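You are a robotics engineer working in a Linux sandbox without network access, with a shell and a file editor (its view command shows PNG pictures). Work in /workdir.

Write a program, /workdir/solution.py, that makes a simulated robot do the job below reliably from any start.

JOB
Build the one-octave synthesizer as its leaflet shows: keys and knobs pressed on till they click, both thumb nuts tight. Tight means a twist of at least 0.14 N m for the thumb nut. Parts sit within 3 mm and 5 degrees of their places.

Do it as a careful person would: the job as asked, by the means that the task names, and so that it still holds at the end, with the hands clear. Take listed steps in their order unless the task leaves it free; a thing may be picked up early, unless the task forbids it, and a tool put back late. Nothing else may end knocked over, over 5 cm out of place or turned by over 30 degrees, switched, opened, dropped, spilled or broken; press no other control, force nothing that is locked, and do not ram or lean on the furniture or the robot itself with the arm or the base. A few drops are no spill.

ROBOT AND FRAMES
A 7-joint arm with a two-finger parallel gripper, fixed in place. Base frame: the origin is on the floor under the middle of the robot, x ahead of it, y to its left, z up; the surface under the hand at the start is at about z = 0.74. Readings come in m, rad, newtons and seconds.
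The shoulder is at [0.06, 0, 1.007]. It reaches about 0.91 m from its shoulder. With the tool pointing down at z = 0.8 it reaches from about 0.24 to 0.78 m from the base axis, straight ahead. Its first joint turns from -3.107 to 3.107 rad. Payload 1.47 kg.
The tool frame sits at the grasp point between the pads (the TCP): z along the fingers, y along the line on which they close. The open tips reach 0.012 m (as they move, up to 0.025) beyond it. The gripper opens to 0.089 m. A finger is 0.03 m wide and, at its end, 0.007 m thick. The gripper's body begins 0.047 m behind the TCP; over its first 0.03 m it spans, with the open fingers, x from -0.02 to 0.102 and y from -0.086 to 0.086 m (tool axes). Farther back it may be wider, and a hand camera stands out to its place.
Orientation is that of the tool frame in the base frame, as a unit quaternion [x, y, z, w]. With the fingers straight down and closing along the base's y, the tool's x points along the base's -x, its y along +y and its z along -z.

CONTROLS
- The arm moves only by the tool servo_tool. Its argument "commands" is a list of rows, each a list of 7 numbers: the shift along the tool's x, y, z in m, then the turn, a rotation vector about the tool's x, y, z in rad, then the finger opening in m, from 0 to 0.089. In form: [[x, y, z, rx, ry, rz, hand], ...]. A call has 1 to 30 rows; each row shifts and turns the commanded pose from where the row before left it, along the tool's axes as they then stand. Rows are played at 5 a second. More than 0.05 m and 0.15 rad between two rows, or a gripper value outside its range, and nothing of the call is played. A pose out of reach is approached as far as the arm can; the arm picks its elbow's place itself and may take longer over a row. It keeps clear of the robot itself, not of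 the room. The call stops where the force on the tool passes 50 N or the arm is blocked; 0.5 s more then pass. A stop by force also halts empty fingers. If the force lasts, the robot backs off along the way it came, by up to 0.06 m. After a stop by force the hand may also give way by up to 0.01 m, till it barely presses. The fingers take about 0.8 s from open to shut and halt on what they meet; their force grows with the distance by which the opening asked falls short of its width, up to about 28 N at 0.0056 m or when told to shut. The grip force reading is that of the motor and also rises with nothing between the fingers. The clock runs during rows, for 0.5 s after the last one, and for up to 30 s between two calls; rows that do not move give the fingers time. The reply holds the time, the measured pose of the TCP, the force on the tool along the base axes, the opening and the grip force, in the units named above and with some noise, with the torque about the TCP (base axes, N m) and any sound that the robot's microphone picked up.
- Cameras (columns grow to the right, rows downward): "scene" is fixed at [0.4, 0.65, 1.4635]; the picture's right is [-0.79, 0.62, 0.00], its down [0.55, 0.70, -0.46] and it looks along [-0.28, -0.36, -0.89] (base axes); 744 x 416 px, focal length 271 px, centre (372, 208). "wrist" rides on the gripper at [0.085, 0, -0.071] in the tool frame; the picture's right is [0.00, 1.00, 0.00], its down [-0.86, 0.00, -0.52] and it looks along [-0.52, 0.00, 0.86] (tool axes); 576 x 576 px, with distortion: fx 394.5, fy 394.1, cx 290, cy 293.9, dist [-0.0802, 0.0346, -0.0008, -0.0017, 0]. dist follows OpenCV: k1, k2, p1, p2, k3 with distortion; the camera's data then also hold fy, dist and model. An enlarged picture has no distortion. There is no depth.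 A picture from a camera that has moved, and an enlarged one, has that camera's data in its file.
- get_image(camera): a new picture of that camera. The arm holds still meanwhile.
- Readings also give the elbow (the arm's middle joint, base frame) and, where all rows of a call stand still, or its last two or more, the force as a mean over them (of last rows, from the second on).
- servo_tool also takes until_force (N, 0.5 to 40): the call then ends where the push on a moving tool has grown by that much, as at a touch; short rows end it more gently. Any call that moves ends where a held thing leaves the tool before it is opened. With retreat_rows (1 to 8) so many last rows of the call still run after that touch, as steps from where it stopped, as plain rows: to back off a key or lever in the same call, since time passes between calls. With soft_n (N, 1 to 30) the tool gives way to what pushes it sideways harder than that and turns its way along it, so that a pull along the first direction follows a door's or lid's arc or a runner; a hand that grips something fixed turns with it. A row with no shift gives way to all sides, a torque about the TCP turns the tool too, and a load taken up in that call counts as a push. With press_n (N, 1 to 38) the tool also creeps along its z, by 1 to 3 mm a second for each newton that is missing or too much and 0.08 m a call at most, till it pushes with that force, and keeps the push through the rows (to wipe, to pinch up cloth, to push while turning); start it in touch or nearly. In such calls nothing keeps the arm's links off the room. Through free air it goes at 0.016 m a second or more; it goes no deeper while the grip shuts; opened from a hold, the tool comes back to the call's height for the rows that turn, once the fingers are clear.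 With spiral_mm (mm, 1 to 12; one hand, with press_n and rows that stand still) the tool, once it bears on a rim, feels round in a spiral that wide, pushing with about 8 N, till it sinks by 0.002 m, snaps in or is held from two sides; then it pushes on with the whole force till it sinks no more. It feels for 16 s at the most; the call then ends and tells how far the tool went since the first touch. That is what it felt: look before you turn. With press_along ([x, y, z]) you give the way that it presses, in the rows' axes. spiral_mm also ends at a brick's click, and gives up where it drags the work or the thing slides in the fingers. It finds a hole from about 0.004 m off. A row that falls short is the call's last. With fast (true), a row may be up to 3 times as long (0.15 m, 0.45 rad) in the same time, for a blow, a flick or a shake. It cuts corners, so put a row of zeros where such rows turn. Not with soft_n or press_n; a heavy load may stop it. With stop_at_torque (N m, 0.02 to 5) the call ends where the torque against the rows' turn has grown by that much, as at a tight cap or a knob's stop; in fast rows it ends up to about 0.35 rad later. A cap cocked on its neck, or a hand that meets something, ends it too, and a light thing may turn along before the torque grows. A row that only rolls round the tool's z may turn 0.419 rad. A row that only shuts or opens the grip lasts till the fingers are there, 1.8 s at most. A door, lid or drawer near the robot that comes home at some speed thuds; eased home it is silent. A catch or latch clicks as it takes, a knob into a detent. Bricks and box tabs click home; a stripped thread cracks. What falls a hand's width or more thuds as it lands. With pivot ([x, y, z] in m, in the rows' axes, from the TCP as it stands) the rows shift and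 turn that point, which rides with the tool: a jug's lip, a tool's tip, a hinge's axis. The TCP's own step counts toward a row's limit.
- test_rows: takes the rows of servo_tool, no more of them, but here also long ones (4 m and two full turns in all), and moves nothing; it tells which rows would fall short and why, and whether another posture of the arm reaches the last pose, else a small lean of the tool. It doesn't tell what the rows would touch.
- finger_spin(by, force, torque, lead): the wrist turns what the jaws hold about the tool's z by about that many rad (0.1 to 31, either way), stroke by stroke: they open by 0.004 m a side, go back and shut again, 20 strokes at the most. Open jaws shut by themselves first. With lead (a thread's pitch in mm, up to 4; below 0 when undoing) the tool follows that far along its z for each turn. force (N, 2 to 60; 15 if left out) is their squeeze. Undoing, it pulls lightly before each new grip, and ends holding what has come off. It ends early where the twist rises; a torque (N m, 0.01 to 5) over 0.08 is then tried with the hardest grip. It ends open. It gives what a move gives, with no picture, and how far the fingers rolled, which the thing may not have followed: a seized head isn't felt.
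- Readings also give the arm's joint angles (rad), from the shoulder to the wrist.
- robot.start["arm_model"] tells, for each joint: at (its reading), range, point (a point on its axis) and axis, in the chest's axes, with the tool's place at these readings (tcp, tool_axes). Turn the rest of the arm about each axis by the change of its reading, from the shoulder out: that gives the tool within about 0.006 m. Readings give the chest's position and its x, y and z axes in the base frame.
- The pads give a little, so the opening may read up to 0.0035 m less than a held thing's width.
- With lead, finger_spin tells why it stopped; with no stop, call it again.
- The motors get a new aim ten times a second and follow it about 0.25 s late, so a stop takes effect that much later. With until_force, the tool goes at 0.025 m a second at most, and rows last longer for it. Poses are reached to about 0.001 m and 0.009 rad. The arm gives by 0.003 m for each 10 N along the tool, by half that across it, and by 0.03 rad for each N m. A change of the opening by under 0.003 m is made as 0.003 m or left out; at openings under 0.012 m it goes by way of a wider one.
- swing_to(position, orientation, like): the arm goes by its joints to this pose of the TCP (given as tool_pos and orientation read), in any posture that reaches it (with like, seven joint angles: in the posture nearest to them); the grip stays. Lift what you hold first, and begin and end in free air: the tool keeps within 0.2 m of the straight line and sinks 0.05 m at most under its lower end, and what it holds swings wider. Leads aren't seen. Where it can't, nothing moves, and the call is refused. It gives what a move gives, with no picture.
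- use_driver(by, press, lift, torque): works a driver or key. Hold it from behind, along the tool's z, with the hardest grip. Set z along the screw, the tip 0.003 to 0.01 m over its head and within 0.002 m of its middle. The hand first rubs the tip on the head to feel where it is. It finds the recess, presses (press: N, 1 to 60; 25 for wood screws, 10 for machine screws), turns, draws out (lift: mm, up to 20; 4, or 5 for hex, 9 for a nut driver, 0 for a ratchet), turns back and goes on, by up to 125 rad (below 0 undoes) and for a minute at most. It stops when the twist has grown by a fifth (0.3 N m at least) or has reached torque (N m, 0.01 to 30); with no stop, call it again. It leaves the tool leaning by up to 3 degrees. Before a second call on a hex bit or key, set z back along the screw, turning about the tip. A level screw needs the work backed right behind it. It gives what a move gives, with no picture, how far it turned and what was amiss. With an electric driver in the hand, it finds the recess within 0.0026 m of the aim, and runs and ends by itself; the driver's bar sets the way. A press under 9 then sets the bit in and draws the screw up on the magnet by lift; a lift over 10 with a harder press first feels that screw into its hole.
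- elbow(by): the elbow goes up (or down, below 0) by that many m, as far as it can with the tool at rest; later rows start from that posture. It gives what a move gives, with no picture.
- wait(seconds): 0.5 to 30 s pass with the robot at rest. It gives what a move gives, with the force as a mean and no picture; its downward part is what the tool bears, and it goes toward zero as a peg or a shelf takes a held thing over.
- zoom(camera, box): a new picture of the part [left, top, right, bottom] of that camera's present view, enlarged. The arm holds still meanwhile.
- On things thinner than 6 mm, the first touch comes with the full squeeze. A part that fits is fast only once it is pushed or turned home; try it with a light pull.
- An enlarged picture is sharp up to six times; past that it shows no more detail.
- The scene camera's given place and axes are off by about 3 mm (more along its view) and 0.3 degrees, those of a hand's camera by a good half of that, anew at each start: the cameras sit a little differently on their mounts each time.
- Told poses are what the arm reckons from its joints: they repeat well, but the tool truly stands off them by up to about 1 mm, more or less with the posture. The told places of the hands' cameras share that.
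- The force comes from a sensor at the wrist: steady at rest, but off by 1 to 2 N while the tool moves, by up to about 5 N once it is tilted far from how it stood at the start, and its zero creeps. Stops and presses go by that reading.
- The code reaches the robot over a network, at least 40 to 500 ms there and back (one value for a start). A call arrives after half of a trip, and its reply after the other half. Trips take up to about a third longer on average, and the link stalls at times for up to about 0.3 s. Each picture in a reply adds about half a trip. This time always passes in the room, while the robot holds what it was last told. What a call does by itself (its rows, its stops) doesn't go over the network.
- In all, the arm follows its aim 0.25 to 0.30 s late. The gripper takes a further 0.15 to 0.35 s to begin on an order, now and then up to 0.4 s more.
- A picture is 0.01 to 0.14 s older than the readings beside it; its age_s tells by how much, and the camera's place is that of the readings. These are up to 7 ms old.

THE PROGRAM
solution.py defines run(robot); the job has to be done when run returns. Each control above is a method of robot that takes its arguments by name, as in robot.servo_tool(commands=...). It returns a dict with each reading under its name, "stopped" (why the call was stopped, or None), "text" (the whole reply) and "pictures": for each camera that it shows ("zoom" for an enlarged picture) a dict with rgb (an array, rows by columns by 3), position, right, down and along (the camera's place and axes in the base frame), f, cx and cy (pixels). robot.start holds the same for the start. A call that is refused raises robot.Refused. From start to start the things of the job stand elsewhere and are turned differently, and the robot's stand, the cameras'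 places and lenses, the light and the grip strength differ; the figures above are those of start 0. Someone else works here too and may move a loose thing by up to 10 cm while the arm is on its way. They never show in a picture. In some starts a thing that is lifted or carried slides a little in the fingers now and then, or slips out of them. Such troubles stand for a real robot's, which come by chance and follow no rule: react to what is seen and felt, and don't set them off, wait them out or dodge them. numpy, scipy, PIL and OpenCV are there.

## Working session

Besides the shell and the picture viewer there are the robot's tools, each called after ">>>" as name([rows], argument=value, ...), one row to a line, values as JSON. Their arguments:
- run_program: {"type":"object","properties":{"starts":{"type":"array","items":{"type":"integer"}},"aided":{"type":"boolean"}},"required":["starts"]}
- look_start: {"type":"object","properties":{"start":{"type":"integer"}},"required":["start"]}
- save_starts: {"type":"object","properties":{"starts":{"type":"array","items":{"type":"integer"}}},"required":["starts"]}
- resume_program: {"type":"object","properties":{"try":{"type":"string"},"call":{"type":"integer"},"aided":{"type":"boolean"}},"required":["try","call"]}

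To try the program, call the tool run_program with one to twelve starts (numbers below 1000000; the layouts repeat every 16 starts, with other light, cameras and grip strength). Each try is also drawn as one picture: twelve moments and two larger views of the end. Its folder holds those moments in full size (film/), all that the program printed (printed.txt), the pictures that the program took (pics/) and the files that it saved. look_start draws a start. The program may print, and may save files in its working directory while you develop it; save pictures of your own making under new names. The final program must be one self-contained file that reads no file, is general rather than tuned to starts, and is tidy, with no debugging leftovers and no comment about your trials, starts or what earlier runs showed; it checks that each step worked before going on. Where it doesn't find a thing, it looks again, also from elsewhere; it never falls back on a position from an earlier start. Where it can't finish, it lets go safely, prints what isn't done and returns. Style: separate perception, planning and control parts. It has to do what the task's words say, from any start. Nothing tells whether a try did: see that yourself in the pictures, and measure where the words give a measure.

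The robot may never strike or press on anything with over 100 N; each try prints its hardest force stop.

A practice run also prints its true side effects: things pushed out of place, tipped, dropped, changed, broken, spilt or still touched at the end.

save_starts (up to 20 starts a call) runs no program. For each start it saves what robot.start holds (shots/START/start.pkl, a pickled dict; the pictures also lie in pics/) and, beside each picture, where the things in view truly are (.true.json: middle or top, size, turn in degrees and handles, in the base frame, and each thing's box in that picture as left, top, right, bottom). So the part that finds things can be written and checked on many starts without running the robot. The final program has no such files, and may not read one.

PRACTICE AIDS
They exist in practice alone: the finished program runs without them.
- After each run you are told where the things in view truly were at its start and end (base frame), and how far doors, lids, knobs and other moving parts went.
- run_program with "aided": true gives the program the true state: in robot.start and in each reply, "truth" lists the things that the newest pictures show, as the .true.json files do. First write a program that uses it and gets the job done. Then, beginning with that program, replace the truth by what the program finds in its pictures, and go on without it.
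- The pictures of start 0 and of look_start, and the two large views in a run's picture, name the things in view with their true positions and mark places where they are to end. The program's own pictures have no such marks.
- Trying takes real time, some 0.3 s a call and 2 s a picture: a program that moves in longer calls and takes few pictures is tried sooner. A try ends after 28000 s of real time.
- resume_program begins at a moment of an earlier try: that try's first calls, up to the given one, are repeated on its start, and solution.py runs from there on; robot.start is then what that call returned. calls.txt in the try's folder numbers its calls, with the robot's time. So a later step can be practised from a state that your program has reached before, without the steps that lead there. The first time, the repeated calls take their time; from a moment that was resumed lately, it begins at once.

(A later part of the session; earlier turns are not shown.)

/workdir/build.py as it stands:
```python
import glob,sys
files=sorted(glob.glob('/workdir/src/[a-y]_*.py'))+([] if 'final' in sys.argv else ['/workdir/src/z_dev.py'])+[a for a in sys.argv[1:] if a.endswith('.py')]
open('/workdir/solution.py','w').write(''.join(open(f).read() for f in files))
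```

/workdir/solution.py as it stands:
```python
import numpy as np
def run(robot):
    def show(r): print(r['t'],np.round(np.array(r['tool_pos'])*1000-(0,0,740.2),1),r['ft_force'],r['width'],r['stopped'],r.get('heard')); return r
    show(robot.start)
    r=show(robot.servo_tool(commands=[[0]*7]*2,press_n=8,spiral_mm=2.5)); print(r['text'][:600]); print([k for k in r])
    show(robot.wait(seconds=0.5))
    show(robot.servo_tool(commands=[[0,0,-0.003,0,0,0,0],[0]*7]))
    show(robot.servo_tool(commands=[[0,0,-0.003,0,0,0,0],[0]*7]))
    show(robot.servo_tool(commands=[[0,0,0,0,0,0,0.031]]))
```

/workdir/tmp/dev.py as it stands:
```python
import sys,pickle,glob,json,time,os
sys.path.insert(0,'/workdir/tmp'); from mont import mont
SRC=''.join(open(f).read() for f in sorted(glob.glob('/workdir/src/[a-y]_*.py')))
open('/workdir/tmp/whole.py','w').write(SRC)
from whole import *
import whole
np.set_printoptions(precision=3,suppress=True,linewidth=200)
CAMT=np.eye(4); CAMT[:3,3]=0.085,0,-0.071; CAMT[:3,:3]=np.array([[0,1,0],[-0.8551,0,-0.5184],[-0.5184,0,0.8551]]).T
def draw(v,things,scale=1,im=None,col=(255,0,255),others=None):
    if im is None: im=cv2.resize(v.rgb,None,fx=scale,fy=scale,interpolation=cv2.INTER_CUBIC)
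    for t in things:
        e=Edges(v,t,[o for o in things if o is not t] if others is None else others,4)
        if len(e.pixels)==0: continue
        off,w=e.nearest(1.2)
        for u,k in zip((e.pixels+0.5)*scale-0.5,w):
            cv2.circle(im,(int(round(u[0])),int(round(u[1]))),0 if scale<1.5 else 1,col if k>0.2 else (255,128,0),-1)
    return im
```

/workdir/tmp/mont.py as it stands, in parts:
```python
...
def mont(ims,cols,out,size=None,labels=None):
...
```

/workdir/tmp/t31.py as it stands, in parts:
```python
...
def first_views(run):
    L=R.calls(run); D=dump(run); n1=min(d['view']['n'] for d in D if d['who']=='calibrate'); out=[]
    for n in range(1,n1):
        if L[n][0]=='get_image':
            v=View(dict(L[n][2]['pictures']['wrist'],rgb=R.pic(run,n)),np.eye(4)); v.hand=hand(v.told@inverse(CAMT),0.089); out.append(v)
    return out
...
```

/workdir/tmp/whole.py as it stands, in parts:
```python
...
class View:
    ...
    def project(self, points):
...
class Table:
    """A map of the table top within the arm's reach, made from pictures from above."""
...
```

```bash
cd /workdir && cat src/e_plan.py src/f_control.py
```

```text
# ======================================================================================================
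# Planning
# ======================================================================================================

STAND = Thing("stand", Shape([cylinder(0, 0, 120, 600, 1100)], spacing=25), np.eye(4))
FINGER_HALF_WIDTH = 0.015


class Kinematics:
    """The arm's joints, with the elbow kept straight above the line from the shoulder to the wrist."""

    FREE = [0, 1, 3, 4, 5, 6]

    def __init__(self, start):
        model = start["arm_model"]
        chest = shift(*start["chest position"])
        chest[:3, :3] = np.array(start["chest axes"]).T
        self.zero, self.range = np.array(model["at"]), np.array(model["range"])
        self.pivots, self.axes = transform(chest, model["point"]), unit(np.array(model["axis"]) @ chest[:3, :3].T)
        self.tool = shift(*model["tcp"])
        self.tool[:3, :3] = np.array(model["tool_axes"]).T
        self.tool = chest @ self.tool
        self.shoulder = self.pivots[0]

    def forward(self, joints):
        """The tool's pose, and a point on each joint's axis with that axis."""
        motion, pivots, axes = np.eye(4), [], []
        for pivot, axis, angle in zip(self.pivots, self.axes, joints - self.zero):
            pivots.append(transform(motion, pivot))
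            axes.append(motion[:3, :3] @ axis)
            step = turn(*axis * angle)
            step[:3, 3] = pivot - step[:3, :3] @ pivot
            motion = motion @ step
        return motion @ self.tool, np.array(pivots), np.array(axes)

    def bearing(self, point):
        return heading(point[:2] - self.shoulder[:2])

    def polar(self, radius, bearing, height=0.0):
        return np.r_[self.shoulder[:2] + radius * np.array([np.cos(bearing), np.sin(bearing)]), TABLE_Z + height]

    def radius(self, point):
        return np.linalg.norm(point[:2] - self.shoulder[:2])

    def solve(self, pose):
        """Joint angles for a pose of the tool, well inside their ranges; None if there are none."""
        wrist = transform(pose, (0, 0, -0.247))
        if np.linalg.norm(wrist - self.shoulder) > 0.725:
            return None
        bearing = self.bearing(wrist)
        for twist in (0.0, 1.3, -1.3):
            joints = np.array([bearing, 0.3, 0, 1.5, twist, 1.2, wrap(bearing - heading(pose[:3, 1]) - np.pi / 2)])
            for _ in range(25):
                tool, pivots, axes = self.forward(joints)
                error = difference(tool, pose).reshape(2, 3) @ tool[:3, :3].T * [[1], [0.3]]
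                if np.linalg.norm(error) < 2e-4:
                    joints = wrap(joints - self.range.mean(1)) + self.range.mean(1)
                    inside = (joints > self.range[:, 0] + 0.12) & (joints < self.range[:, 1] - 0.12)
                    if inside.all() and joints[3] > 0.55 and abs(joints[4]) < 2 and abs(joints[5]) > 0.2:
                        return joints
                    break
                rates = np.c_[np.cross(axes, tool[:3, 3] - pivots), 0.3 * axes][self.FREE]
                step = rates @ np.linalg.solve(rates.T @ rates + 1e-4 * np.eye(6), error.ravel())
                joints[self.FREE] += step / max(1, 2 * np.abs(step).max())
        return None


def clearance(movers, obstacles, far=0.03):
    """The least room, up to `far`, between any of the movers and any of the obstacles."""
    room = far
    for mover in movers:
        points = mover.points
        for obstacle in obstacles:
            if obstacle.distance(points, 2 * far) < 2 * far:
                room = min(room, obstacle.distance(points, far), mover.distance(obstacle.points, far))
    return room


def lowest(things):
    """The height of the things' lowest point above the table."""
    return min(thing.corners[:, 2].min() for thing in things) - TABLE_Z


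def carried(tool, opening, held):
    """The hand at a pose, with what it holds; the pose of `held` is in the tool's frame."""
    return [hand(tool, opening)] + ([held.at(tool @ held.pose)] if held else [])


@dataclass
class Grasp:
    tool: np.ndarray  # the tool's pose in the part's frame
    width: float  # of what lies between the pads
    middle: np.ndarray  # of what lies between the pads, in the part's frame
    cost: float
    up: np.ndarray = None  # the part's axis that is to point up when it is set down; None to fit it at once
    skew: float = 0.0  # the angle by which the closing fingers turn the part
    opening: float = 0.0

    def pose(self, thing):
        return thing.pose @ self.tool

    def turned(self, thing, angle):
        return thing.at(swivel(transform(thing.pose, self.middle), angle) @ thing.pose)


def pinch(thing, tips, **details):
    """The grasp whose finger tips are at this pose, centred on what lies between the pads."""
    x, y, z = transform(inverse(tips), thing.points).T
    between = (np.abs(x) < FINGER_HALF_WIDTH) & (z < 0)
    if not between.any() or (width := np.ptp(y[between])) > 0.078:
        return []
    tool = tips @ shift(0, y[between].min() + width / 2, -tip_length(width))
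    return [Grasp(inverse(thing.pose) @ tool, width, thing.shape.points[between].mean(0), **details)]


def unrolled(tool):
    """The pose turned about the finger tips so that the pads are upright."""
    tips = tool @ shift(z=tip_length(0.0))
    line = unit(tips[:3, 1] * (1, 1, 0)) @ tips[:3, :3]
    return tips @ turn(*np.cross((0, 1, 0), line)) @ shift(z=-tip_length(0.0))


def level_directions(thing):
    """The headings along which the hand can lie with its pads flat on the thing."""
    if turns_unseen(thing):
        return np.arange(12) * 30 * DEG
    flattest = thing.pose[:3, np.argmin(np.abs(thing.pose[2, :3]) - [0, 0.1, 0])]
    return heading(flattest) + np.arange(4) * 90 * DEG


def fitting_grasps(thing):
    """The grasps with which an upright part can go straight on to the case."""
    fitting = FITTINGS[thing.kind]
    place = thing.pose @ shift(*np.array(fitting.pinch) * MM)
    return [grasp for yaw in fitting.yaws for grasp in pinch(thing, place @ hand_down(yaw * DEG), cost=0)]


def next_rests(thing):
    """The axes of a part that may point up after its next quarter turn on the way to upright."""
    x, y, z = np.eye(3)
    if thing.kind in WHITE_ORDER:  # too long to be held by its ends, it goes by way of standing on its head
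        return [z if abs(thing.pose[2, 1]) > 0.9 else y]
    if thing.pose[2, 2] > -0.9:
        return [z]
    return [x, -x, y, -y] if thing.kind in ROUND else [x, -x]


def righting_grasps(thing):
    """The grasps with which a quarter turn about the pads' line brings a part nearer to upright."""
    grasps = []
    for up, (side, pitch) in product(next_rests(thing), ((1, -25), (1, -30), (-1, 60), (-1, 55))):
        level = unit(thing.pose[:3, :3] @ up * (1, 1, 0))
        hold = hand_down(heading(side * level), pitch * DEG)
        # A long part is held some way from the end on which it stands, or is going to stand.
        height, depth = (0.022 * (np.ptp(thing.corners @ axis) > 0.1) for axis in (UP, level))
        height += 0.002 + FINGER_HALF_WIDTH * abs(hold[2, 0])
        depth += (thing.corners @ level).min() - 0.001 + FINGER_HALF_WIDTH * abs(hold[:3, 0] @ level)
        tips = thing.centre + level * (depth - thing.centre @ level)
        grasps += pinch(thing, shift(*tips[:2], TABLE_Z + height) @ hold, cost=1 + (side < 0) * 0.3, up=up)
    return grasps


def moving_grasps(thing):
    """The grasps with which a part can be carried to another spot on the table, lying about as it does."""
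    level, grasps = thing.levelled(), []
    for yaw in level_directions(level):
        along = turn(z=yaw)[:3, 0]
        spare = np.clip(np.ptp(level.corners @ along) / 2 - FINGER_HALF_WIDTH, 0, 0.06)
        offsets = {0.0, spare, -spare} if thing.grounded else {spare * share for share in np.linspace(-1.2, 1.2, 7)}
        skews = (0, 15, -15, 30, -30, 42, -42) if spare > 0.01 and thing.grounded and thing.kind != "panel" else (0,)
        depths = (0.002,) if thing.grounded else (0.003, 0.0055, 0.008, 0.011)
        for offset, pitch, skew, depth in product(offsets, (0, 15, -15, 30, 40, 50, 58), skews, depths):
            hold = hand_down(yaw + skew * DEG, pitch * DEG)
            tips = thing.centre + offset * along + FINGER_HALF_WIDTH * hold[2, 0] * unit(hold[:3, 0] * (1, 1, 0))
            near = thing.points[np.abs((thing.points - thing.centre) @ along - offset) < FINGER_HALF_WIDTH, 2]
            if near.min() + depth < near.max() - 0.005:
                tips[2] = near.min() + depth + FINGER_HALF_WIDTH * abs(hold[2, 0])
                cost = 2 + abs(pitch) / 50 + 5 * abs(offset) + abs(skew) / 10 + 60 * (depth - 0.002)
                up = level.pose[2, :3]
                if not thing.grounded:  # the closing pads square it up by themselves
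                    line = hold[:3, 1] @ thing.pose[:3, :3]
                    up = unit(up - line * (up @ line))
                grasps += pinch(thing, shift(*tips) @ hold, cost=cost, up=up, skew=skew * DEG)
    return grasps


class Planner:
    """Chooses grasps, spots on the table and ways through the air."""

    def __init__(self, kinematics, camera):
        self.kinematics, self.camera = kinematics, camera
        self.failed = []  # poses of the tool that the arm turned out not to reach
        self.doubted = []  # places where a part couldn't be taken

    def posture(self, tool, obstacles):
        """Joint angles for a pose, if there are any that keep the forearm off the obstacles."""
        if any(np.less(gap(tool, pose), (0.06, 0.2)).all() for pose in self.failed):
            return None
        joints = self.kinematics.solve(tool)
        return joints if joints is not None and self._arm_is_free(joints, obstacles) else None

    def _arm_is_free(self, joints, obstacles):
        pivots = self.kinematics.forward(joints)[1]
        forearm = np.linspace(pivots[3], pivots[5], 6)
        return forearm[:, 2].min() > TABLE_Z + 0.09 and all(thing.distance(forearm) > 0.07 for thing in obstacles)

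    def _awkwardness(self, tool):
        """How far the wrist has to turn for a pose, 0 to 1."""
        return abs(wrap(self.kinematics.bearing(tool[:3, 3]) - heading(tool[:3, 1]) - np.pi / 2)) / np.pi

    def _first_feasible(self, thing, grasps, obstacles, room):
        for grasp in sorted(grasps, key=lambda g: g.cost + self._awkwardness(thing.pose @ g.tool)):
            for slack in (0.016, 0.009):
                grasp = replace(grasp, opening=min(grasp.width + slack, 0.089))
                tool = grasp.pose(thing)
                movers = [hand(tool, grasp.opening)]
                if lowest(movers) > 0.0005 and clearance(movers, obstacles + [STAND], 0.01) > room:
                    if (clearance(movers, [thing], 0.01) > 0.001
                            and all(self.posture(shift(z=z) @ tool, obstacles) is not None for z in (0, 0.06))):
                        return grasp
                    break
        return None

    def useful_grasp(self, thing, obstacles, room=0.003):
        """A grasp for fitting an upright part, or for righting one that isn't."""
        grasps = fitting_grasps(thing) if thing.upright else righting_grasps(thing)
        return self._first_feasible(thing, grasps, obstacles, room)

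    def moving_grasp(self, thing, obstacles):
        grasps = moving_grasps(thing)
        return (self._first_feasible(thing, grasps, obstacles, 0.003)
                or self._first_feasible(thing, grasps, obstacles, 0.001))

    def _doubts(self, thing):
        return sum(np.linalg.norm(place - thing.centre) < 0.015 for place in self.doubted)

    def next_pick(self, world, kind):
        """The part to take next, and how, in order to get one of this kind fitted."""
        for thing in world.loose:
            if not thing.grounded and (grasp := self.moving_grasp(thing, world.obstacles(without=thing))):
                return thing, grasp
        parts = [thing for thing in world.loose if thing.kind == kind and thing.grounded]
        parts = [thing for thing in parts if self._doubts(thing) < 2] or parts
        parts.sort(key=lambda thing: (not thing.upright, np.linalg.norm(thing.centre - world.case.centre)))
        for choose in (self.useful_grasp, self.moving_grasp):
            for thing in parts:
                if grasp := choose(thing, world.obstacles(without=thing)):
                    return thing, grasp
        for thing in parts:
            neighbours = [other for other in world.loose if other is not thing]
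            for other in sorted(neighbours, key=lambda other: other.distance(thing.points))[:2]:
                if other.distance(thing.points) < 0.04 and (grasp := self.moving_grasp(other, world.obstacles(other))):
                    return other, grasp
        return None, None

    def set_down(self, world, held, up, tool_now):
        """A pose of the tool that lays the held part, with its axis `up` upward, where it is easy to take again."""
        obstacles, reach = world.obstacles(), self.kinematics
        rest = held.at(upending(up))
        size = np.linalg.norm(held.shape.high - held.shape.low) / 2
        spots = [reach.polar(radius, bearing, 0.01) for radius in np.arange(0.32, 0.65, 0.03)
                 for bearing in np.arange(-2.2, 2.2, 0.03 / radius)]
        spots = [spot for spot in spots if world.table.margin(spot) > size + 0.03]

        def cost(spot):
            room = min(thing.distance([spot]) for thing in obstacles)
            detour = np.linalg.norm(spot - tool_now[:3, 3]) + 0.5 * np.linalg.norm(spot - world.case.centre)
            return detour + 8 * max(0.0, min(size, 0.06) + 0.025 - room)

        opening = min(np.ptp(held.corners[:, 1]) + 0.012, 0.089)
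        for spot in sorted(spots, key=cost)[:120:2]:
            options = []
            for yaw in np.arange(0, 360, 20) * DEG:
                goal = lying(rest, *spot[:2], yaw)
                tool = self._gentlest(goal.pose @ inverse(held.pose), held, opening)
                goal = lying(goal.levelled(), *spot[:2])
                options.append((self._awkwardness(tool) + 0.2 * gap(tool, tool_now)[1], goal, tool))
            for _, goal, tool in sorted(options, key=lambda option: option[0]):
                if (clearance([goal], obstacles) > 0.012 and clearance([hand(tool, opening)], obstacles) > 0.006
                        and self.posture(tool, obstacles) is not None and self.useful_grasp(goal, obstacles, 0.006)):
                    return goal, tool
        return None, None

    @staticmethod
    def _gentlest(tool, held, opening):
        """Eases a steep pitch by as much as the part rights by itself, and lets it just clear the table."""
        pitch = np.arctan2(tool[2, 0], -tool[2, 2])
        limit = 8 * DEG if np.ptp(held.at(tool @ held.pose).corners[:, 2]) < 0.06 else 0.0
        ease = np.clip(np.clip(pitch, -27 * DEG, 57 * DEG) - pitch, -limit, limit)
        tool = tool @ shift(*held.centre) @ turn(y=ease) @ shift(*-held.centre)
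        return shift(z=0.0007 - lowest(carried(tool, opening, held) + [hand(tool, opening - 0.012)])) @ tool

    def viewpoint(self, point, distance, yaw, pitch, obstacles):
        """A pose from which the camera has the point a little above the picture's middle; None if it is blocked."""
        tool = hand_down(yaw, pitch)
        camera = tool @ self.camera
        tool = shift(*point - transform(camera, (0, -0.2 * distance, distance))) @ tool
        free = clearance([hand(tool, 0.089)], obstacles + [STAND], 0.04) > 0.03
        return tool if free and self.posture(tool, obstacles) is not None else None

    def overhead(self, point, distance, obstacles, veer=0.0):
        """A viewpoint as nearly straight above a point as the arm and the obstacles allow."""
        level = np.arcsin(-self.camera[0, 2])
        for lean, farther, aside in product((0, 0.15, 0.3, -0.2, 0.45), (1, 1.25), (veer, 0, 0.6, -0.6)):
            yaw = self.kinematics.bearing(point) + aside
            if (tool := self.viewpoint(point, distance * farther, yaw, level + lean, obstacles)) is not None:
                return tool
        return None

    def route(self, joints, start, goal, opening, held, obstacles):
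        """Poses with joint angles between which the arm can swing: above the start, on the way, above the goal."""
        def raised(tool, height):
            return shift(z=max(0.0, height - lowest(carried(tool, opening, held)))) @ tool

        def drawn_in(tool):
            inward = max(0.0, self.kinematics.radius(tool[:3, 3]) - 0.5)
            return shift(*-inward * turn(z=self.kinematics.bearing(tool[:3, 3]))[:3, 0]) @ tool

        for height, detour in product((0.045, 0.07, 0.1, 0.15, 0.22, 0.34), (False, True)):
            first, last = raised(start, height), raised(goal, height)
            poses = [drawn_in(first), drawn_in(last), last] if detour else [last]
            postures = [self.kinematics.solve(pose) for pose in poses]
            if any(posture is None for posture in postures):
                continue
            lifted = self.kinematics.solve(first)
            begin = lifted if lifted is not None and np.abs(lifted - joints).max() < 1 else joints
            if all(self._swing_is_free(a, b, opening, held, obstacles) for a, b in zip([begin] + postures, postures)):
                return first, list(zip(poses, postures))
        return None, None

    def _swing_is_free(self, start, end, opening, held, obstacles):
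        for joints in np.linspace(start, end, 3 + int(np.abs((end - start) * (16, 16, 8, 12, 6, 6, 4)).max())):
            movers = carried(self.kinematics.forward(joints)[0], opening, held)
            if lowest(movers) < 0.03 or clearance(movers, obstacles, 0.02) < 0.015:
                return False
            if not self._arm_is_free(joints, obstacles[:2]):
                return False
        return True


# ======================================================================================================
# Control
# ======================================================================================================

class Setback(Exception):
    """Something didn't go as planned; the step is tried again after a look at `place`, or for the `lost` kind of part."""

    def __init__(self, reason, place=None, lost=None):
        super().__init__(reason)
        self.place, self.lost = place, lost


class Failure(Exception):
    """Something went wrong that another try wouldn't mend."""


class Arm:
    """Moves the tool and the fingers, and keeps track of the commanded pose and of what is held."""

    def __init__(self, robot):
        self.robot, self.reading = robot, robot.start
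        self.aim, self.opening = self.pose, min(robot.start["width"], 0.089)
        self.camera = inverse(self.pose) @ View(robot.start["pictures"]["wrist"], np.eye(4)).told
        self.looks = 0
        self.mount = np.eye(4)
        self.held = None  # a Thing, with its pose in the tool's frame
        self.clicks = 0

    @property
    def pose(self):
        pose = shift(*self.reading["tool_pos"])
        pose[:3, :3] = Rotation.from_quat(self.reading["orientation"]).as_matrix()
        return pose

    @property
    def joints(self):
        return np.array(self.reading["joint angles"])

    @property
    def width(self):
        return self.reading["width"]

    def _note(self, reading):
        """Takes in a reply; tells whether the call ran to its end."""
        self.reading = reading
        self.clicks += any(sound in str(reading.get("heard")) for sound in ("snap", "click"))
        distance, angle = gap(self.aim, self.pose)
        if reading["stopped"] or distance > 0.002:
            self.aim = shift(*self.pose[:3, 3] - self.aim[:3, 3]) @ self.aim
        if angle > 0.02:
            self.aim = self.pose
        return not reading["stopped"]

    def _check_hold(self):
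        if self.held and self.reading["stopped"]:
            self._note(self.robot.wait(seconds=1.0))
        if self.held and self.width < 0.005:
            kind, self.held = self.held.kind, None
            raise Setback(f"the {kind} slipped out of the fingers", self.pose[:3, 3], kind)

    def _rows(self, start, end, step):
        twist = difference(start, end)
        count = int(max(1, np.ceil(np.linalg.norm(twist[:3]) / step), np.ceil(np.linalg.norm(twist[3:]) / 0.14)))
        twist /= count
        return [[*twist[:3] @ turn(*twist[3:] * i)[:3, :3], *twist[3:], self.opening] for i in range(count)]

    def move(self, *poses, step=0.04, guard=None, soft=None):
        """Goes straight through the poses; with a guard, only until the push grows by that many newtons."""
        rows = [row for start, end in zip((self.aim, *poses), poses) for row in self._rows(start, end, step)]
        rows.append([0] * 6 + [self.opening])
        options = {name: value for name, value in (("until_force", guard), ("soft_n", soft)) if value}
        arrived = True
        for first in range(0, len(rows), 30):
            if arrived:
                for row in rows[first:first + 30]:
                    self.aim = self.aim @ nudge(row[:6])
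                arrived = self._note(self.robot.servo_tool(commands=np.array(rows[first:first + 30]).tolist(), **options))
        self._check_hold()
        return arrived

    def rise(self, height, guard=None):
        return self.move(shift(z=height) @ self.aim, guard=guard)

    def settle(self, pose):
        """Goes to a pose exactly. The arm ignores very small steps, so the last one is made large enough."""
        for _ in range(3):
            if not self.move(shift(z=0.004) @ pose @ turn(z=0.025), pose):
                return False
            if gap(pose, self.pose)[0] < 0.0009:
                break
            self.aim = shift(*self.pose[:3, 3] - self.aim[:3, 3]) @ self.aim
        return True

    def swing(self, pose, joints):
        """Goes to a pose by the joints; False if that is refused."""
        quaternion = Rotation.from_matrix(pose[:3, :3]).as_quat()
        try:
            reading = self.robot.swing_to(position=pose[:3, 3].tolist(), orientation=quaternion.tolist(),
                                          like=joints.tolist())
        except self.robot.Refused:
            return False
        self.aim = pose
        arrived = self._note(reading)
        self._check_hold()
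        if not arrived and gap(pose, self.pose)[0] > 0.005:
            self.rise(0.03, guard=10)
            raise Setback("the arm was stopped on its way", self.pose[:3, 3])
        return True

    def feel_for_hole(self):
        """Feels round in a small spiral, pushing lightly, till the held part sinks."""
        self._note(self.robot.servo_tool(commands=[[0, 0, 0, 0, 0, 0, self.opening]] * 2, press_n=8, spiral_mm=2.5))
        self.aim = self.pose
        self._check_hold()

    def grip(self, opening):
        if opening != self.opening:
            self.opening = opening
            self._note(self.robot.servo_tool(commands=[[0, 0, 0, 0, 0, 0, float(opening)]]))

    def release(self, slack):
        self.held = None
        self.grip(min(self.width + slack, 0.089))

    def spin(self, torque, pitch):
        """Screws down what is between the fingers, by some turns; gives the twist at which it stuck, if it did."""
        reading = self.robot.finger_spin(by=31, force=15, torque=torque, lead=pitch)
        self._note(reading)
        self.aim, self.opening = self.pose, self.width
        ending = reading["stopped"] or ""
        slipped = re.search(r"(\d+\.\d+) N m", ending)
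        return torque if "torque asked for" in ending else float(slipped[1]) if slipped else 0.0

    def look(self):
        """A picture from the wrist; its `hand` stands where the tool stood when it was taken."""
        self._note(self.robot.wait(seconds=0.5))
        view = View(self.robot.get_image(camera="wrist")["pictures"]["wrist"], self.mount)
        self.looks += 1  # the camera's told place on the tool is averaged over all pictures
        self.camera = self.camera @ nudge(difference(self.camera, inverse(self.pose) @ view.told) / self.looks)
        view.hand = hand(view.told @ inverse(self.camera), max(self.width, 0.0))
        return view
```

```bash
cd /workdir && cat src/g_job.py src/z_dev.py
```

```text
# ======================================================================================================
# The job
# ======================================================================================================

NUT_TORQUE = 0.2  # N m, aimed at
NUT_TIGHT = 0.16  # N m, accepted where the pads slip first; the job asks for 0.14
THREAD_PITCH = 0.8  # mm
SAFE_HOVER = 78  # mm; a part's underside this high clears everything on the case


class Job:
    def __init__(self, robot):
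        self.arm = Arm(robot)
        self.kinematics = Kinematics(robot.start)
        self.planner = Planner(self.kinematics, self.arm.camera)
        self.world = None
        self.grasp = None  # the last one made
        self.lookout = None  # the pose from which the case's portrait was taken
        self.done = 0

    # Getting about

    def obstacles(self):
        return self.world.obstacles() if self.world else []

    def travel(self, goal):
        """Goes up, across and down to a pose in free air."""
        arm = self.arm
        first, stops = self.planner.route(arm.joints, arm.aim, goal, arm.width, arm.held, self.obstacles())
        if stops is None:
            self.planner.failed.append(goal)
            raise Setback("there is no free way")
        if gap(arm.aim, first)[0] > 0.002:
            arm.move(first)
        for pose, joints in stops:
            way = [(self.kinematics.forward(between)[0], between) for between in np.linspace(arm.joints, joints, 6)[1:-1]]
            if not arm.swing(pose, joints):
                for via, posture in way + [(pose, joints)]:
                    if not arm.swing(via, posture):
                        arm.move(via)
        if gap(arm.aim, goal)[0] > 0.002:
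            arm.move(goal)
        if np.greater(gap(arm.pose, goal), (0.005, 0.05)).any():
            self.planner.failed.append(goal)
            raise Setback("the arm didn't get there")

    # Looking

    def look_from(self, tools):
        """Pictures from those of the poses that the arm gets to."""
        self.arm.grip(0.089)
        views = []
        for tool in tools:
            if tool is not None:
                with suppress(Setback):
                    self.travel(tool)
                    views.append(self.arm.look())
        return views

    def above(self, point, distance, veer=0.0):
        return self.planner.overhead(np.r_[point[:2], TABLE_Z], distance, self.obstacles(), veer)

    def find_case(self):
        """Looks over the table from high up, for its edges, the case and the leaflet."""
        views = []
        for radius, lean in ((0.46, 0.15), (0.36, 0.0), (0.55, 0.1)):
            tools = []
            for bearing in np.arange(105, -75, -35) * DEG:
                tool = hand_down(bearing, np.arcsin(-self.arm.camera[0, 2]) + lean)
                tools.append(shift(*self.kinematics.polar(radius, bearing, 0.56) - (tool @ self.arm.camera)[:3, 3]) @ tool)
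            views += self.look_from(tools)
            table = Table(views)
            found = [result for view in views for result in Scan(view, table, []).things(rests("case"))]
            best = max(found, key=lambda result: result.support, default=None)
            if best and best.support > 0.6:
                self.world = World(table, best.thing)
                return
        raise Failure("the case isn't to be seen")

    def calibrate_camera(self):
        """Looks at the case from several sides, to measure it and the camera's place; tells whether that worked."""
        case = self.world.case
        stations = (0, 0.5, 0.36), (90, 0.1, 0.22), (90, 0.6, 0.24), (0, 0, 0.2), (-90, 0.1, 0.22), (-140, 0.45, 0.26)
        tools = [self.planner.viewpoint(case.centre, distance, heading(case.pose[:3, 1]) + yaw * DEG, pitch, self.obstacles())
                 for yaw, pitch, distance in stations]
        result = calibrate(self.look_from(tools), case)
        if result:
            self.arm.mount, self.world.case = result
        return bool(result)

    def take_portrait(self):
        """A picture of the case as it now is, against which a part that falls on it will show."""
        self.lookout = self.above(self.world.case.centre, 0.3)
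        self.world.portrait = next(iter(self.look_from([self.lookout])), None)

    def take_stock(self, tools):
        """Updates the case's place and the loose parts with pictures from these poses."""
        views = self.look_from(tools + [self.lookout if self.world.lost else None])
        self.world.update(views, Counter(step.kind for step in STEPS[self.done:]))

    def survey(self, distance=0.42, veer=0.0):
        """Looks at all of the table that the arm can reach."""
        points = []
        for count, radius in enumerate(np.arange(0.2 + 0.38 * distance, 0.82, 0.76 * distance)):
            ring = [self.kinematics.polar(radius, bearing) for bearing in np.arange(-2.2, 2.2, 0.02) * (-1) ** count]
            ring = [point for point in ring if self.world.table.margin(point) > 0.04]
            stops = int(np.ceil(len(ring) * 0.02 * radius / (0.52 * distance))) + 1
            points += [ring[i] for i in np.linspace(0, len(ring) - 1, stops).astype(int) if ring]
        self.take_stock([self.above(point, distance, veer) for point in points])

    # Taking and laying down

    def miss(self, thing, reason):
        """Forgets a part that couldn't be taken; gives the setback that has it looked for."""
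        self.world.loose = [other for other in self.world.loose if other is not thing]
        self.planner.doubted.append(thing.centre)
        return Setback(reason, thing.centre, thing.kind)

    def inspect(self, thing, grasp):
        """Finds a part exactly, from just short of the grasp; tells whether the grasp still suits it."""
        self.travel(shift(z=0.022) @ grasp.pose(thing) @ shift(z=-0.028))
        view = self.arm.look()
        result = identify(view, thing, self.world.obstacles(without=thing))
        if result.support < (0.55 if thing.grounded else 0.35):
            raise self.miss(thing, f"the {thing.kind} isn't where it was seen")
        same = result.thing.kind == thing.kind and gap(result.thing.pose, thing.pose)[1] < 25 * DEG
        thing.kind, thing.shape, thing.pose = result.thing.kind, result.thing.shape, result.thing.pose
        if same and thing.kind == "END key" and grasp.up is None:
            # The end key is a plain bar; only its label tells which end goes to the back.
            thing.evidence += label_darkness(view, thing, 50) - label_darkness(view, thing, -50)
            if thing.evidence < 1.5:
                thing.pose, thing.evidence = thing.pose @ turn(z=np.pi), 2.5 - thing.evidence
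                return False
        return same

    def pick(self, thing, grasp):
        """Takes a part up; False if the close look calls for another grasp."""
        arm = self.arm
        arm.grip(max(grasp.opening, 0.04))
        if not self.inspect(thing, grasp):
            return False
        tool = grasp.pose(thing)
        tool = tool if thing.grounded else unrolled(tool)
        arm.opening = grasp.opening
        arm.settle(shift(z=0.024) @ tool)
        arm.move(tool, step=0.005, guard=4)
        if gap(arm.pose, tool)[0] > (0.0025 if thing.grounded else 0.006):
            arm.rise(0.04)
            self.planner.failed += [] if thing.grounded else [tool]
            raise self.miss(thing, f"the fingers met something beside the {thing.kind}")
        arm.grip(0.0)
        self.world.loose.remove(thing)
        self.grasp, arm.held = grasp, self.see_gripped(thing, grasp)
        if arm.held is None or not arm.rise(0.035, guard=None if thing.grounded else 8):
            arm.release(0.016)
            arm.rise(0.04)
            raise self.miss(thing, f"the fingers didn't get the {thing.kind}")
        return True

    def see_gripped(self, thing, grasp):
        """How a part sits between the shut fingers; None if it doesn't."""
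        view, play = self.arm.look(), abs(grasp.skew)
        if not thing.grounded:
            return thing.at(inverse(view.hand.pose) @ thing.pose) if self.arm.width > 0.006 else None
        result = max((fit_on_table(view, grasp.turned(thing, angle), 0.002 + 0.012 * play, 0.02 + play / 4)
                      for angle in {0, grasp.skew / 2, grasp.skew}), key=lambda result: result.support)
        closed = max(0.006, grasp.width - 0.004 - 0.06 * play) < self.arm.width < grasp.width + 0.004
        return thing.at(inverse(view.hand.pose) @ result.thing.pose) if closed and result.support > 0.3 else None

    def put_down(self):
        """Lays the held part on a free spot of the table, the way up that its grasp is meant for."""
        arm = self.arm
        goal, tool = self.planner.set_down(self.world, arm.held, UP if self.grasp.up is None else self.grasp.up, arm.aim)
        if goal is None:
            self.planner.failed.clear()
            raise Setback("there is no free spot on the table")
        self.travel(shift(z=0.03) @ tool)
        if not arm.move(tool, step=0.005, guard=3) and gap(arm.pose, tool)[0] > 0.012:
            arm.rise(0.03)
            self.planner.failed.append(tool)
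            raise Setback("something is in the way on the table", goal.centre)
        arm.release(0.012)
        back = shift(z=0.01) @ arm.aim @ shift(z=-0.02)
        arm.move(back, shift(z=0.035) @ back, step=0.015)
        self.world.loose.append(goal)

    # Fitting

    def see_held(self, view):
        """Checks how the part sits in the fingers; it may have slid down or swung between the pads."""
        held, tool = self.arm.held, view.hand.pose
        pads = tool @ shift(z=tip_length(self.arm.width) - 0.004)
        thing, others = held.at(tool @ held.pose), [self.world.case]
        still = fit(view, thing, pads, np.zeros(6), others)
        slid = fit(view, thing, pads, [0.002, 0.0005, 0.008, 0.005, 0.25, 0.005], others)
        if slid.support > max(0.35, still.support + 0.1):
            self.arm.held = held.at(inverse(tool) @ slid.thing.pose)

    def see_case(self, view, reach):
        """Measures where the case stands, past the hand and what it holds."""
        case = self.world.case
        held = carried(view.hand.pose, 0.0, self.arm.held)[1:]
        result = fit(view, case, case.pose, [reach, reach, 0.0015, 0, 0, 6 * reach], held)
        if result.support < 0.4:
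            raise Setback("the case isn't where it was", case.centre)
        self.world.case = result.thing

    def over_place(self, step, height):
        """The pose of the tool that holds the part over its place, with its underside at this height (mm)."""
        held, place = self.arm.held, step.pose(self.world.case, height)
        if step.kind not in ROUND:
            return place @ inverse(held.pose)
        for yaw in (90, 60, 120, 30, 150, 0, 180):
            tool = place @ turn(z=yaw * DEG - heading(held.pose[0, :3])) @ inverse(held.pose)
            if clearance([hand(tool, self.arm.width)], self.world.fixtures[1:]) > 0.02:
                break
        return tool

    def underside(self):
        """The heights (mm) of the corners of the held part's underside."""
        corners = self.arm.held.shape.corners
        pose = inverse(self.world.case.pose) @ self.arm.pose @ self.arm.held.pose
        return transform(pose, corners[corners[:, 2] < MM])[:, 2] / MM

    def lower_into_place(self, step):
        """Lines the held part up over its pins and lowers it on to them."""
        arm, fitting = self.arm, FITTINGS[step.kind]
        self.travel(self.over_place(step, SAFE_HOVER))
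        view = arm.look()
        self.see_held(view)
        self.see_case(view, 0.007)
        for dx, dy in ((0, 0), (0, 0), (0, -1), (0, 1), (0.8, 0), (-0.8, 0)):
            arm.settle(self.over_place(step, fitting.hover))
            view = arm.look()
            self.see_held(view)
            self.see_case(view, 0.004 if step.kind in ROUND else 0.002)
            aside = shift(*self.world.case.pose[:3, :3] @ (dx * MM, dy * MM, 0))
            arm.settle(aside @ self.over_place(step, fitting.hover))
            for _ in range(3):
                drop = self.over_place(step, fitting.release)[2, 3] - arm.aim[2, 3]
                if arm.move(shift(z=drop) @ arm.aim, step=0.0015, guard=5, soft=1.5):
                    break
                if step.kind in ROUND:
                    if self.underside().max() > fitting.engaged:
                        arm.feel_for_hole()
                    break
            self.see_held(arm.look())
            if self.underside().max() < fitting.engaged:
                return
            arm.rise((fitting.hover + 2 - self.underside().min()) * MM)
        arm.held.evidence -= 4
        raise Setback(f"the {step.name} doesn't go on")

    def touch(self, step):
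        """Feels with the shut fingers whether a part is down in its place; gives the pose of that touch, or None."""
        arm = self.arm
        top = transform(step.pose(self.world.case), (0, FITTINGS[step.kind].press_y * MM, SHAPES[step.kind].high[2]))
        contact = shift(*top) @ hand_down(heading(arm.aim[:3, 0])) @ shift(z=-tip_length(0.0))
        arm.move(shift(z=0.016) @ contact)
        arm.grip(0.0)
        felt = not arm.move(shift(z=-0.007) @ contact, step=0.002, guard=3)
        proud = arm.pose[2, 3] - contact[2, 3]
        arm.move(shift(z=max(proud, 0) + 0.005) @ contact)
        return contact if felt and abs(proud) < 0.0035 else None

    def press_home(self, step, clicks):
        """Presses on a part with the shut fingers until it clicks, if it is one that does."""
        arm, forces = self.arm, FITTINGS[step.kind].forces
        contact = self.touch(step)
        if contact is None:
            arm.rise(0.03)
            raise Setback(f"the {step.name} isn't down in its place", arm.pose[:3, 3], step.kind)
        inward = -turn(z=self.kinematics.bearing(contact[:3, 3]))[:3, 0]
        for force in forces:
            if arm.clicks == clicks:
                # The arm yields outward under a push, so it aims a little inward to keep the case from sliding.
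                arm.move(shift(*0.03 * (0.12 * inward - UP)) @ contact, step=0.0015, guard=force)
                arm.move(shift(z=0.005) @ contact)
        arm.rise(0.03)
        if forces and arm.clicks == clicks:
            raise Failure(f"the {step.name} doesn't click")

    def tighten(self, step):
        """Takes a new, upright hold of the nut on its stud, screws it down and feels whether it is down."""
        arm = self.arm
        tips = transform(arm.pose @ arm.held.pose, (0, 0, 0.0055))
        upright = shift(*tips) @ hand_down(heading(arm.aim[:3, 0])) @ shift(z=-tip_length(arm.width))
        arm.release(0.01)
        arm.settle(upright)
        tight = any(arm.spin(NUT_TORQUE, THREAD_PITCH) >= NUT_TIGHT for _ in range(7))
        arm.grip(0.036)
        arm.rise(0.02)
        arm.move(shift(*arm.aim[:3, 3]) @ shift(*-upright[:3, 3]) @ upright)
        down = self.touch(step) is not None
        arm.rise(0.03)
        if not (tight and down):
            raise Failure(f"the {step.name} doesn't get tight")

    def fit_part(self, step):
        clicks = self.arm.clicks
        self.lower_into_place(step)
        if step.kind == "thumb nut":
            self.tighten(step)
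        else:
            self.arm.release(0.006)
            self.arm.rise(0.02)
            self.press_home(step, clicks)

    # The steps

    def recover(self, setback, attempt):
        """Frees the hand and looks again: where the trouble was and, if a part is still lost, everywhere."""
        world, veer = self.world, 0.5 * (attempt % 3 - 1)
        world.lost = setback.lost or world.lost
        if self.arm.held:
            self.put_down()
        if setback.place is not None:
            self.take_stock([self.above(setback.place, 0.33, veer)])
        if setback.lost and world.lost:
            self.planner.failed.clear()
            self.survey((0.36, 0.27, 0.44)[attempt % 3], veer)

    def carry_out(self, step):
        """Gets a part ready, fits it, and starts over after a setback."""
        self.planner.failed, self.planner.doubted, setback = [], [], None
        for attempt in range(20):
            try:
                if setback:
                    self.recover(setback, attempt)
                    setback = None
                thing, grasp = self.planner.next_pick(self.world, step.kind)
                if thing is None:
                    raise Setback(f"no {step.kind} is at hand", lost=step.kind)
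                if self.pick(thing, grasp):
                    if grasp.up is None:
                        return self.fit_part(step)
                    self.put_down()
            except Setback as trouble:
                print(f"{step.name}: {trouble}")
                setback = trouble
        raise Failure(f"the {step.name} can't be fitted")

    def build(self):
        self.arm.rise(0.1)
        if not any(self.find_case() or self.calibrate_camera() for _ in range(3)):
            raise Failure("the case can't be measured")
        self.take_portrait()
        self.survey()
        for step in STEPS:
            self.carry_out(step)
            self.done += 1
            self.world.case = replace(self.world.case, shape=assembly(self.done))
            self.take_portrait()

    def stand_clear(self):
        """Lays down what is still held, and takes the hand out of the way."""
        for _ in range(3):
            with suppress(Setback):
                if self.arm.held:
                    self.put_down()
        if not self.arm.held:
            self.look_from([self.lookout])


def run(robot):
    job = Job(robot)
    try:
        job.build()
    except (Failure, robot.Refused) as trouble:
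        print(f"Gave up: {trouble}")
        job.stand_clear()
    left = [step.name for step in STEPS[job.done:]]
    print("Not done: " + ", ".join(left) if left else "The synthesizer is built.")


# ---------------------------------------------------------------- development only
import sys as _sys, pickle as _pickle, time as _time, traceback as _tb
_LOG = []
def _fmt(x):
    if isinstance(x, Thing): return f"<{x.kind} {np.round(x.centre*1000,1)} up{np.round(x.pose[2,:3],2)} y{heading(x.pose[:3,1])/DEG:.1f}>"
    if isinstance(x, Grasp): return f"<w{x.width*1000:.1f} o{x.opening*1000:.0f} c{x.cost:.2f} k{x.skew/DEG:.0f}>"
    if isinstance(x, Step): return x.name
    return ''
class _Rec:
    def __init__(s, robot):
        s._r = robot; s.start = robot.start; s.Refused = robot.Refused; s.n = 0
        _LOG.append(('start', {}, s._strip(robot.start)))
    def _strip(s, r):
        r = dict(r); r.pop('text', None)
        if 'pictures' in r: r['pictures'] = {k: {a: b for a, b in p.items() if a != 'rgb'} for k, p in r['pictures'].items()}
        return r
    def __getattr__(s, name):
        def call(**k):
            try: r = getattr(s._r, name)(**k)
            except s._r.Refused as e:
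                _LOG.append((name, k, str(e))); print('      REFUSED', name, str(e)[:200]); raise
            _LOG.append((name, k, s._strip(r))); s.n += 1
            if r.get('stopped') or r.get('heard'):
                print(f"      #{s.n} {name} t{r.get('t')} z{r['tool_pos'][2]*1000-740.2:.1f} F{r['ft_force']} w{r['width']}", (r.get('stopped') or '')[:45], r.get('heard') or '')
            return r
        return call
def _trace(cls, name):
    f = getattr(cls, name)
    def g(self, *a, **k):
        print(f"  {name} #{_REC.n}", *[_fmt(x) for x in a]); return f(self, *a, **k)
    setattr(cls, name, g)
for _n in ('find_case','calibrate_camera','survey','pick','put_down','lower_into_place','press_home','tighten','recover','take_stock'):
    _trace(Job, _n)
_DUMP = []
def _pt(t): return (t.kind, len(t.shape.solids), t.pose, [s.drawing for s in t.shape.solids] if t.kind == 'leaflet' else None)
def _pv(v): return dict(n=v.n, mount=inverse(v.told) @ v.pose, hand=v.hand.pose, opening=v.opening)
_look = Arm.look
def _look2(self):
    v = _look(self); v.n = _REC.n; v.opening = max(self.width, 0); return v
Arm.look = _look2
_ts = Job.take_stock
def _ts2(self, views, *a):
    before = [_pt(t) for t in self.world.loose]
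    r = _ts(self, views, *a); w = self.world
    if not any(d['who'] == 'table' for d in _DUMP): _DUMP.append(dict(who='table', n=0, table={k: v for k, v in w.table.__dict__.items()}))
    _DUMP.append(dict(n=_REC.n, who='stock', views=[_pv(v) for v in views], before=before, loose=[_pt(t) for t in w.loose], fixtures=[_pt(t) for t in w.fixtures], done=self.done))
    print('    stock', len(w.loose), 'of', 20 - self.done); return r
Job.take_stock = _ts2
_fit = fit
def fit(view, thing, frame, reach, others=()):
    r = _fit(view, thing, frame, reach, others)
    who = _sys._getframe(1).f_code.co_name
    if who == 'fit_on_table': who = _sys._getframe(2).f_code.co_name
    if who in ('<genexpr>','<listcomp>'): who = 'calibrate' if thing.kind == 'case' else 'gripped'
    if who != 'find_things':
        d = difference(frame, r.thing.pose @ inverse(thing.pose) @ frame)
        print(f"    fit #{_REC.n} {who} {thing.kind} s{r.support:.2f} mm{np.round(d[:3]*1000,1)} deg{np.round(d[3:]/DEG,1)}")
        _DUMP.append(dict(n=_REC.n, who=who, view=_pv(view), thing=_pt(thing), out=_pt(r.thing), support=r.support, frame=frame, reach=reach, others=[_pt(o) for o in others]))
    return r
_ld = label_darkness
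def label_darkness(*a):
    r = _ld(*a); print('    label', a[2], r); return r
_KEEP = False
_run = run
def run(robot):
    global _REC
    _REC = _Rec(robot); real = _sys.stdout; t0 = _time.process_time()
    np.set_printoptions(suppress=True, linewidth=200)
    if not _KEEP: _sys.stdout = open('out.txt', 'w', buffering=1)
    try: _run(_REC)
    except Exception:
        if _KEEP: raise
        print(_tb.format_exc())
    finally:
        if not _KEEP:
            print('cpu', _time.process_time() - t0); _sys.stdout = real
            _pickle.dump(_LOG, open('log.pkl', 'wb')); _pickle.dump(_DUMP, open('dump.pkl', 'wb'))
            L = [l.strip()[:110] for l in open('out.txt') if not l.startswith(' ')]
            print(' | '.join(L[-6:])[-300:])
```

```bash
cd /workdir && ls runs | tail -40; cat tmp/t31.py; cat tmp/d.py; cat tmp/ed.py; cat tmp/t13.py; nproc; free -g
```

```text
005_start0
006_start0
007_start0
008_start4
009_start0
010_start0
011_start0
012_start16
012_start17
012_start18
012_start19
012_start20
012_start21
012_start22
012_start23
013_start0
014_start0
015_start0
016_start0
017_start0
017_start1
017_start2
017_start4
018_start32
018_start33
018_start34
018_start40
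019_start35
019_start36
019_start37
019_start38
019_start39
019_start41
019_start42
019_start43
019_start44
019_start45
019_start46
019_start47
020_start42
from d import *
import collections
def world_at(run,d):
    w=World.__new__(World); w.table=table(run); fx=[T(t) for t in d['fixtures']]; w.case=fx[0]; w.leaflet=fx[1] if len(fx)>1 else None
    w.loose=[T(t) for t in d['before']]; w.lost=None; w.portrait=None; return w
def first_views(run):
    L=R.calls(run); D=dump(run); n1=min(d['view']['n'] for d in D if d['who']=='calibrate'); out=[]
    for n in range(1,n1):
        if L[n][0]=='get_image':
            v=View(dict(L[n][2]['pictures']['wrist'],rgb=R.pic(run,n)),np.eye(4)); v.hand=hand(v.told@inverse(CAMT),0.089); out.append(v)
    return out
if __name__=='__main__':
  for run in sys.argv[1:]:
    tb=Table(first_views(run)); o=tb.points(tb.outline); L=np.linalg.norm(o-np.roll(o,1,0),axis=1)[:2]
    d=[d for d in dump(run) if d['who']=='stock'][0]; w=world_at(run,d); w.table=tb; vs=[V(run,x) for x in d['views']]
    t0=time.time(); need=Counter(s.kind for s in STEPS); w.update(vs,need); got=Counter(t.kind for t in w.loose)
    old=[T(t) for t in d['loose']]
    print(run,np.sort(L),len(w.loose),dict(need-got),dict(got-need),'maxshift',round(max(min(np.linalg.norm(t.centre-o.centre) for t in w.loose if t.kind==o.kind) for o in old)*1000,1),round(time.time()-t0,1))
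"""helpers round dump.pkl"""
from dev import *
import replay as R
def dump(run): return pickle.load(open(f'/workdir/runs/{run}/dump.pkl','rb'))
_N={len(assembly(i).solids):i for i in range(21)}
def T(t):
    k,ns,pose,dr=t
    return Thing(k,assembly(_N.get(ns,0)) if k=='case' else LEAFLET if k=='leaflet' else SHAPES[k],pose)
@cache
def _calls(run): return R.calls(run)
def V(run,d):
    v=View(dict(_calls(run)[d['n']][2]['pictures']['wrist'],rgb=R.pic(run,d['n'])),d['mount']); v.hand=hand(d['hand'],d['opening']); v.n=d['n']; return v
def table(run):
    t=Table.__new__(Table); t.__dict__.update([d for d in dump(run) if d['who']=='table'][0]['table']); return t
def crop(v,things,c=None,half=None,size=480,g=1.0,others=None):
    if half is None: half,c=288,(288,288)
    s=size/(2*half); im=cv2.resize(v.rgb,None,fx=s,fy=s,interpolation=cv2.INTER_CUBIC); im=np.uint8(255*(im/255.)**g)
    im=draw(v,things,s,im,others=others); c=np.clip(np.int32(c),half,576-half)
    x,y=int((c[0]-half)*s),int((c[1]-half)*s); return im[y:y+size,x:x+size]
if __name__=='__main__':
    # d.py size half run:n:who[:k] ...
    size,half=int(sys.argv[1]),int(sys.argv[2]); ims=[]; labs=[]
    for a in sys.argv[3:]:
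        run,n,who,*k=a.split(':'); ds=[d for d in dump(run) if d['n']==int(n) and d['who']==who]; d=ds[int(k[0]) if k else 0]
        v=V(run,d['view']); t=T(d['out']); ims.append(crop(v,[t],v.project(t.centre),half,size,others=[T(o) for o in d['others']])); labs.append(f"{n} {who} {d['support']:.2f}")
    mont(ims,min(len(ims),max(1,1500//size)),'tmp/m.png',None,labs)
def sub(f,a,b):
    f='/workdir/src/'+f; s=open(f).read(); assert s.count(a)==1,(f,a,s.count(a)); open(f,'w').write(s.replace(a,b))
def between(f,a,b,new):
    f='/workdir/src/'+f; s=open(f).read(); assert s.count(a)==1,(f,a,s.count(a)); i=s.index(a); j=s.index(b,i+1) if b else len(s); open(f,'w').write(s[:i]+new+s[j:])
from dev import *
N={'knob panel':'panel','black piano key':'black key','white cf piano key':'CF key','white dga piano key':'DGA key','white eb piano key':'EB key','white end piano key':'END key','thumb nut':'thumb nut'}
def layout(s,side=1):
    d=json.load(open(glob.glob(f'/workdir/shots/{s}/pics/*scene.true.json')[0])); d=d if isinstance(d,list) else d.get('things',d); out=[]
    for o in d:
        k=N[o['name']]; m=Thing(k,SHAPES[k],np.eye(4))
        if k=='black key' and o['tilt']>45: m=m.at(turn(y=side*90*DEG))
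        out.append(lying(m,*o['centre'][:2],o['yaw']*DEG))
    return out
if __name__=='__main__':
  for s in range(16):
    st=pickle.load(open(f'/workdir/shots/{s}/start.pkl','rb')); K=Kinematics(st); P=Planner(K,CAMT); out=[]; t0=time.time()
    th=layout(s)
    for t in th:
        obs=[o for o in th if o is not t]
        if P.useful_grasp(t,obs): continue
        g=P.moving_grasp(t,obs); tool=g and g.pose(t)
        out.append(f"{t.kind[:5]} r{K.radius(t.centre):.2f} "+(f"p{np.degrees(np.arctan2(tool[2,0],-tool[2,2])):.0f} k{g.skew/DEG:.0f} w{g.width*1000:.0f}" if g else 'NONE'))
    print(s,'%.0fs'%(time.time()-t0),out)
2
               total        used        free      shared  buff/cache   available
Mem:               3           0           3           0           0           3
Swap:              0           0           0
```

```bash
cd /workdir && cat tmp/dev.py tmp/replay.py; python3 build.py; cat > tmp/t32.py <<'E'
from t31 import *
ims=[];labs=[]
for run in sys.argv[1:]:
    vs=first_views(run); tb=Table(vs)
    im=np.zeros((440,440,3),np.uint8); im[tb.top]=(60,60,60); im[tb.bare]=(0,160,0); im[tb.covered]=(200,0,0)
    points = tb.points(np.indices((tb.SIZE, tb.SIZE)).transpose(2, 1, 0))
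    mos=np.zeros((440,440,3),np.uint8)
    for v in vs:
        px=np.float32(v.project(points)); ok=cv2.remap(np.uint8(v.clear),px,None,cv2.INTER_NEAREST)>0
        mos[ok]=cv2.remap(v.rgb,px,None,cv2.INTER_LINEAR)[ok]
    ims+=[mos,im]; labs+=[run,'']
    ims+=[cv2.resize(v.rgb,(440,440)) for v in vs[:1]]; labs+=['']
mont(ims,3,'tmp/m.png',None,labs)
E
python3 tmp/t32.py 019_start36
```

```text
import sys,pickle,glob,json,time,os
sys.path.insert(0,'/workdir/tmp'); from mont import mont
SRC=''.join(open(f).read() for f in sorted(glob.glob('/workdir/src/[a-y]_*.py')))
open('/workdir/tmp/whole.py','w').write(SRC)
from whole import *
import whole
np.set_printoptions(precision=3,suppress=True,linewidth=200)
CAMT=np.eye(4); CAMT[:3,3]=0.085,0,-0.071; CAMT[:3,:3]=np.array([[0,1,0],[-0.8551,0,-0.5184],[-0.5184,0,0.8551]]).T
def draw(v,things,scale=1,im=None,col=(255,0,255),others=None):
    if im is None: im=cv2.resize(v.rgb,None,fx=scale,fy=scale,interpolation=cv2.INTER_CUBIC)
    for t in things:
        e=Edges(v,t,[o for o in things if o is not t] if others is None else others,4)
        if len(e.pixels)==0: continue
        off,w=e.nearest(1.2)
        for u,k in zip((e.pixels+0.5)*scale-0.5,w):
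            cv2.circle(im,(int(round(u[0])),int(round(u[1]))),0 if scale<1.5 else 1,col if k>0.2 else (255,128,0),-1)
    return im
"""replay(run, upto): feeds the logged replies to the run's own solution (or current with cur=True) and collects FITS"""
import sys,pickle,types,io,contextlib,os,numpy as np,cv2,glob
class End(BaseException): pass
def load(run):
    return pickle.load(open(f'/workdir/runs/{run}/log.pkl','rb'))
import functools
@functools.cache
def index(run):
    log=[e for e in load(run) if not isinstance(e[2],str)]
    ns=[n for n,e in enumerate(log) if 'wrist' in (e[2].get('pictures') or {})]
    fs=sorted(glob.glob(f'/workdir/runs/{run}/pics/*_wrist.png'),key=lambda f:int(os.path.basename(f).split('_')[0]))
    if len(ns)!=len(fs): print('pics',len(ns),len(fs))
    return dict(zip(ns,fs))
def calls(run): return [e for e in load(run) if not isinstance(e[2],str)]
def pic(run,n):
    ix=index(run); n=max(k for k in ix if k<=n)
    return cv2.imread(ix[n])[...,::-1].copy()
class Fake:
    class Refused(Exception): pass
    def __init__(s,run,upto):
        s.run=run; s.log=load(run); s.i=0; s.n=0; s.upto=upto
        s.start=s.fill(s.log[0][2])
    def fill(s,r):
        r=dict(r)
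        if r.get('pictures'): r['pictures']={c:dict(p,rgb=pic(s.run,s.n)) if c=='wrist' else p for c,p in r['pictures'].items()}
        return r
    def __getattr__(s,name):
        def call(**k):
            s.i+=1
            if s.i>=len(s.log) or s.n>=s.upto: raise End()
            nm,kw,r=s.log[s.i]
            if nm!=name: print('DIVERGED',s.n,nm,name); raise End()
            if isinstance(r,str): raise s.Refused(r)
            s.n+=1
            return s.fill(r)
        return call
def replay(run,upto=10**9,cur=False,quiet=True):
    src=open('/workdir/solution.py' if cur or not os.path.exists(f'/workdir/runs/{run}/solution.py') else f'/workdir/runs/{run}/solution.py').read()
    m=types.ModuleType('sol'); sys.modules['sol']=m; exec(compile(src,'sol.py','exec'),m.__dict__); m._KEEP=True
    with contextlib.redirect_stdout(io.StringIO() if quiet else sys.stdout):
        try: m.run(Fake(run,upto))
        except End: pass
    return m
```

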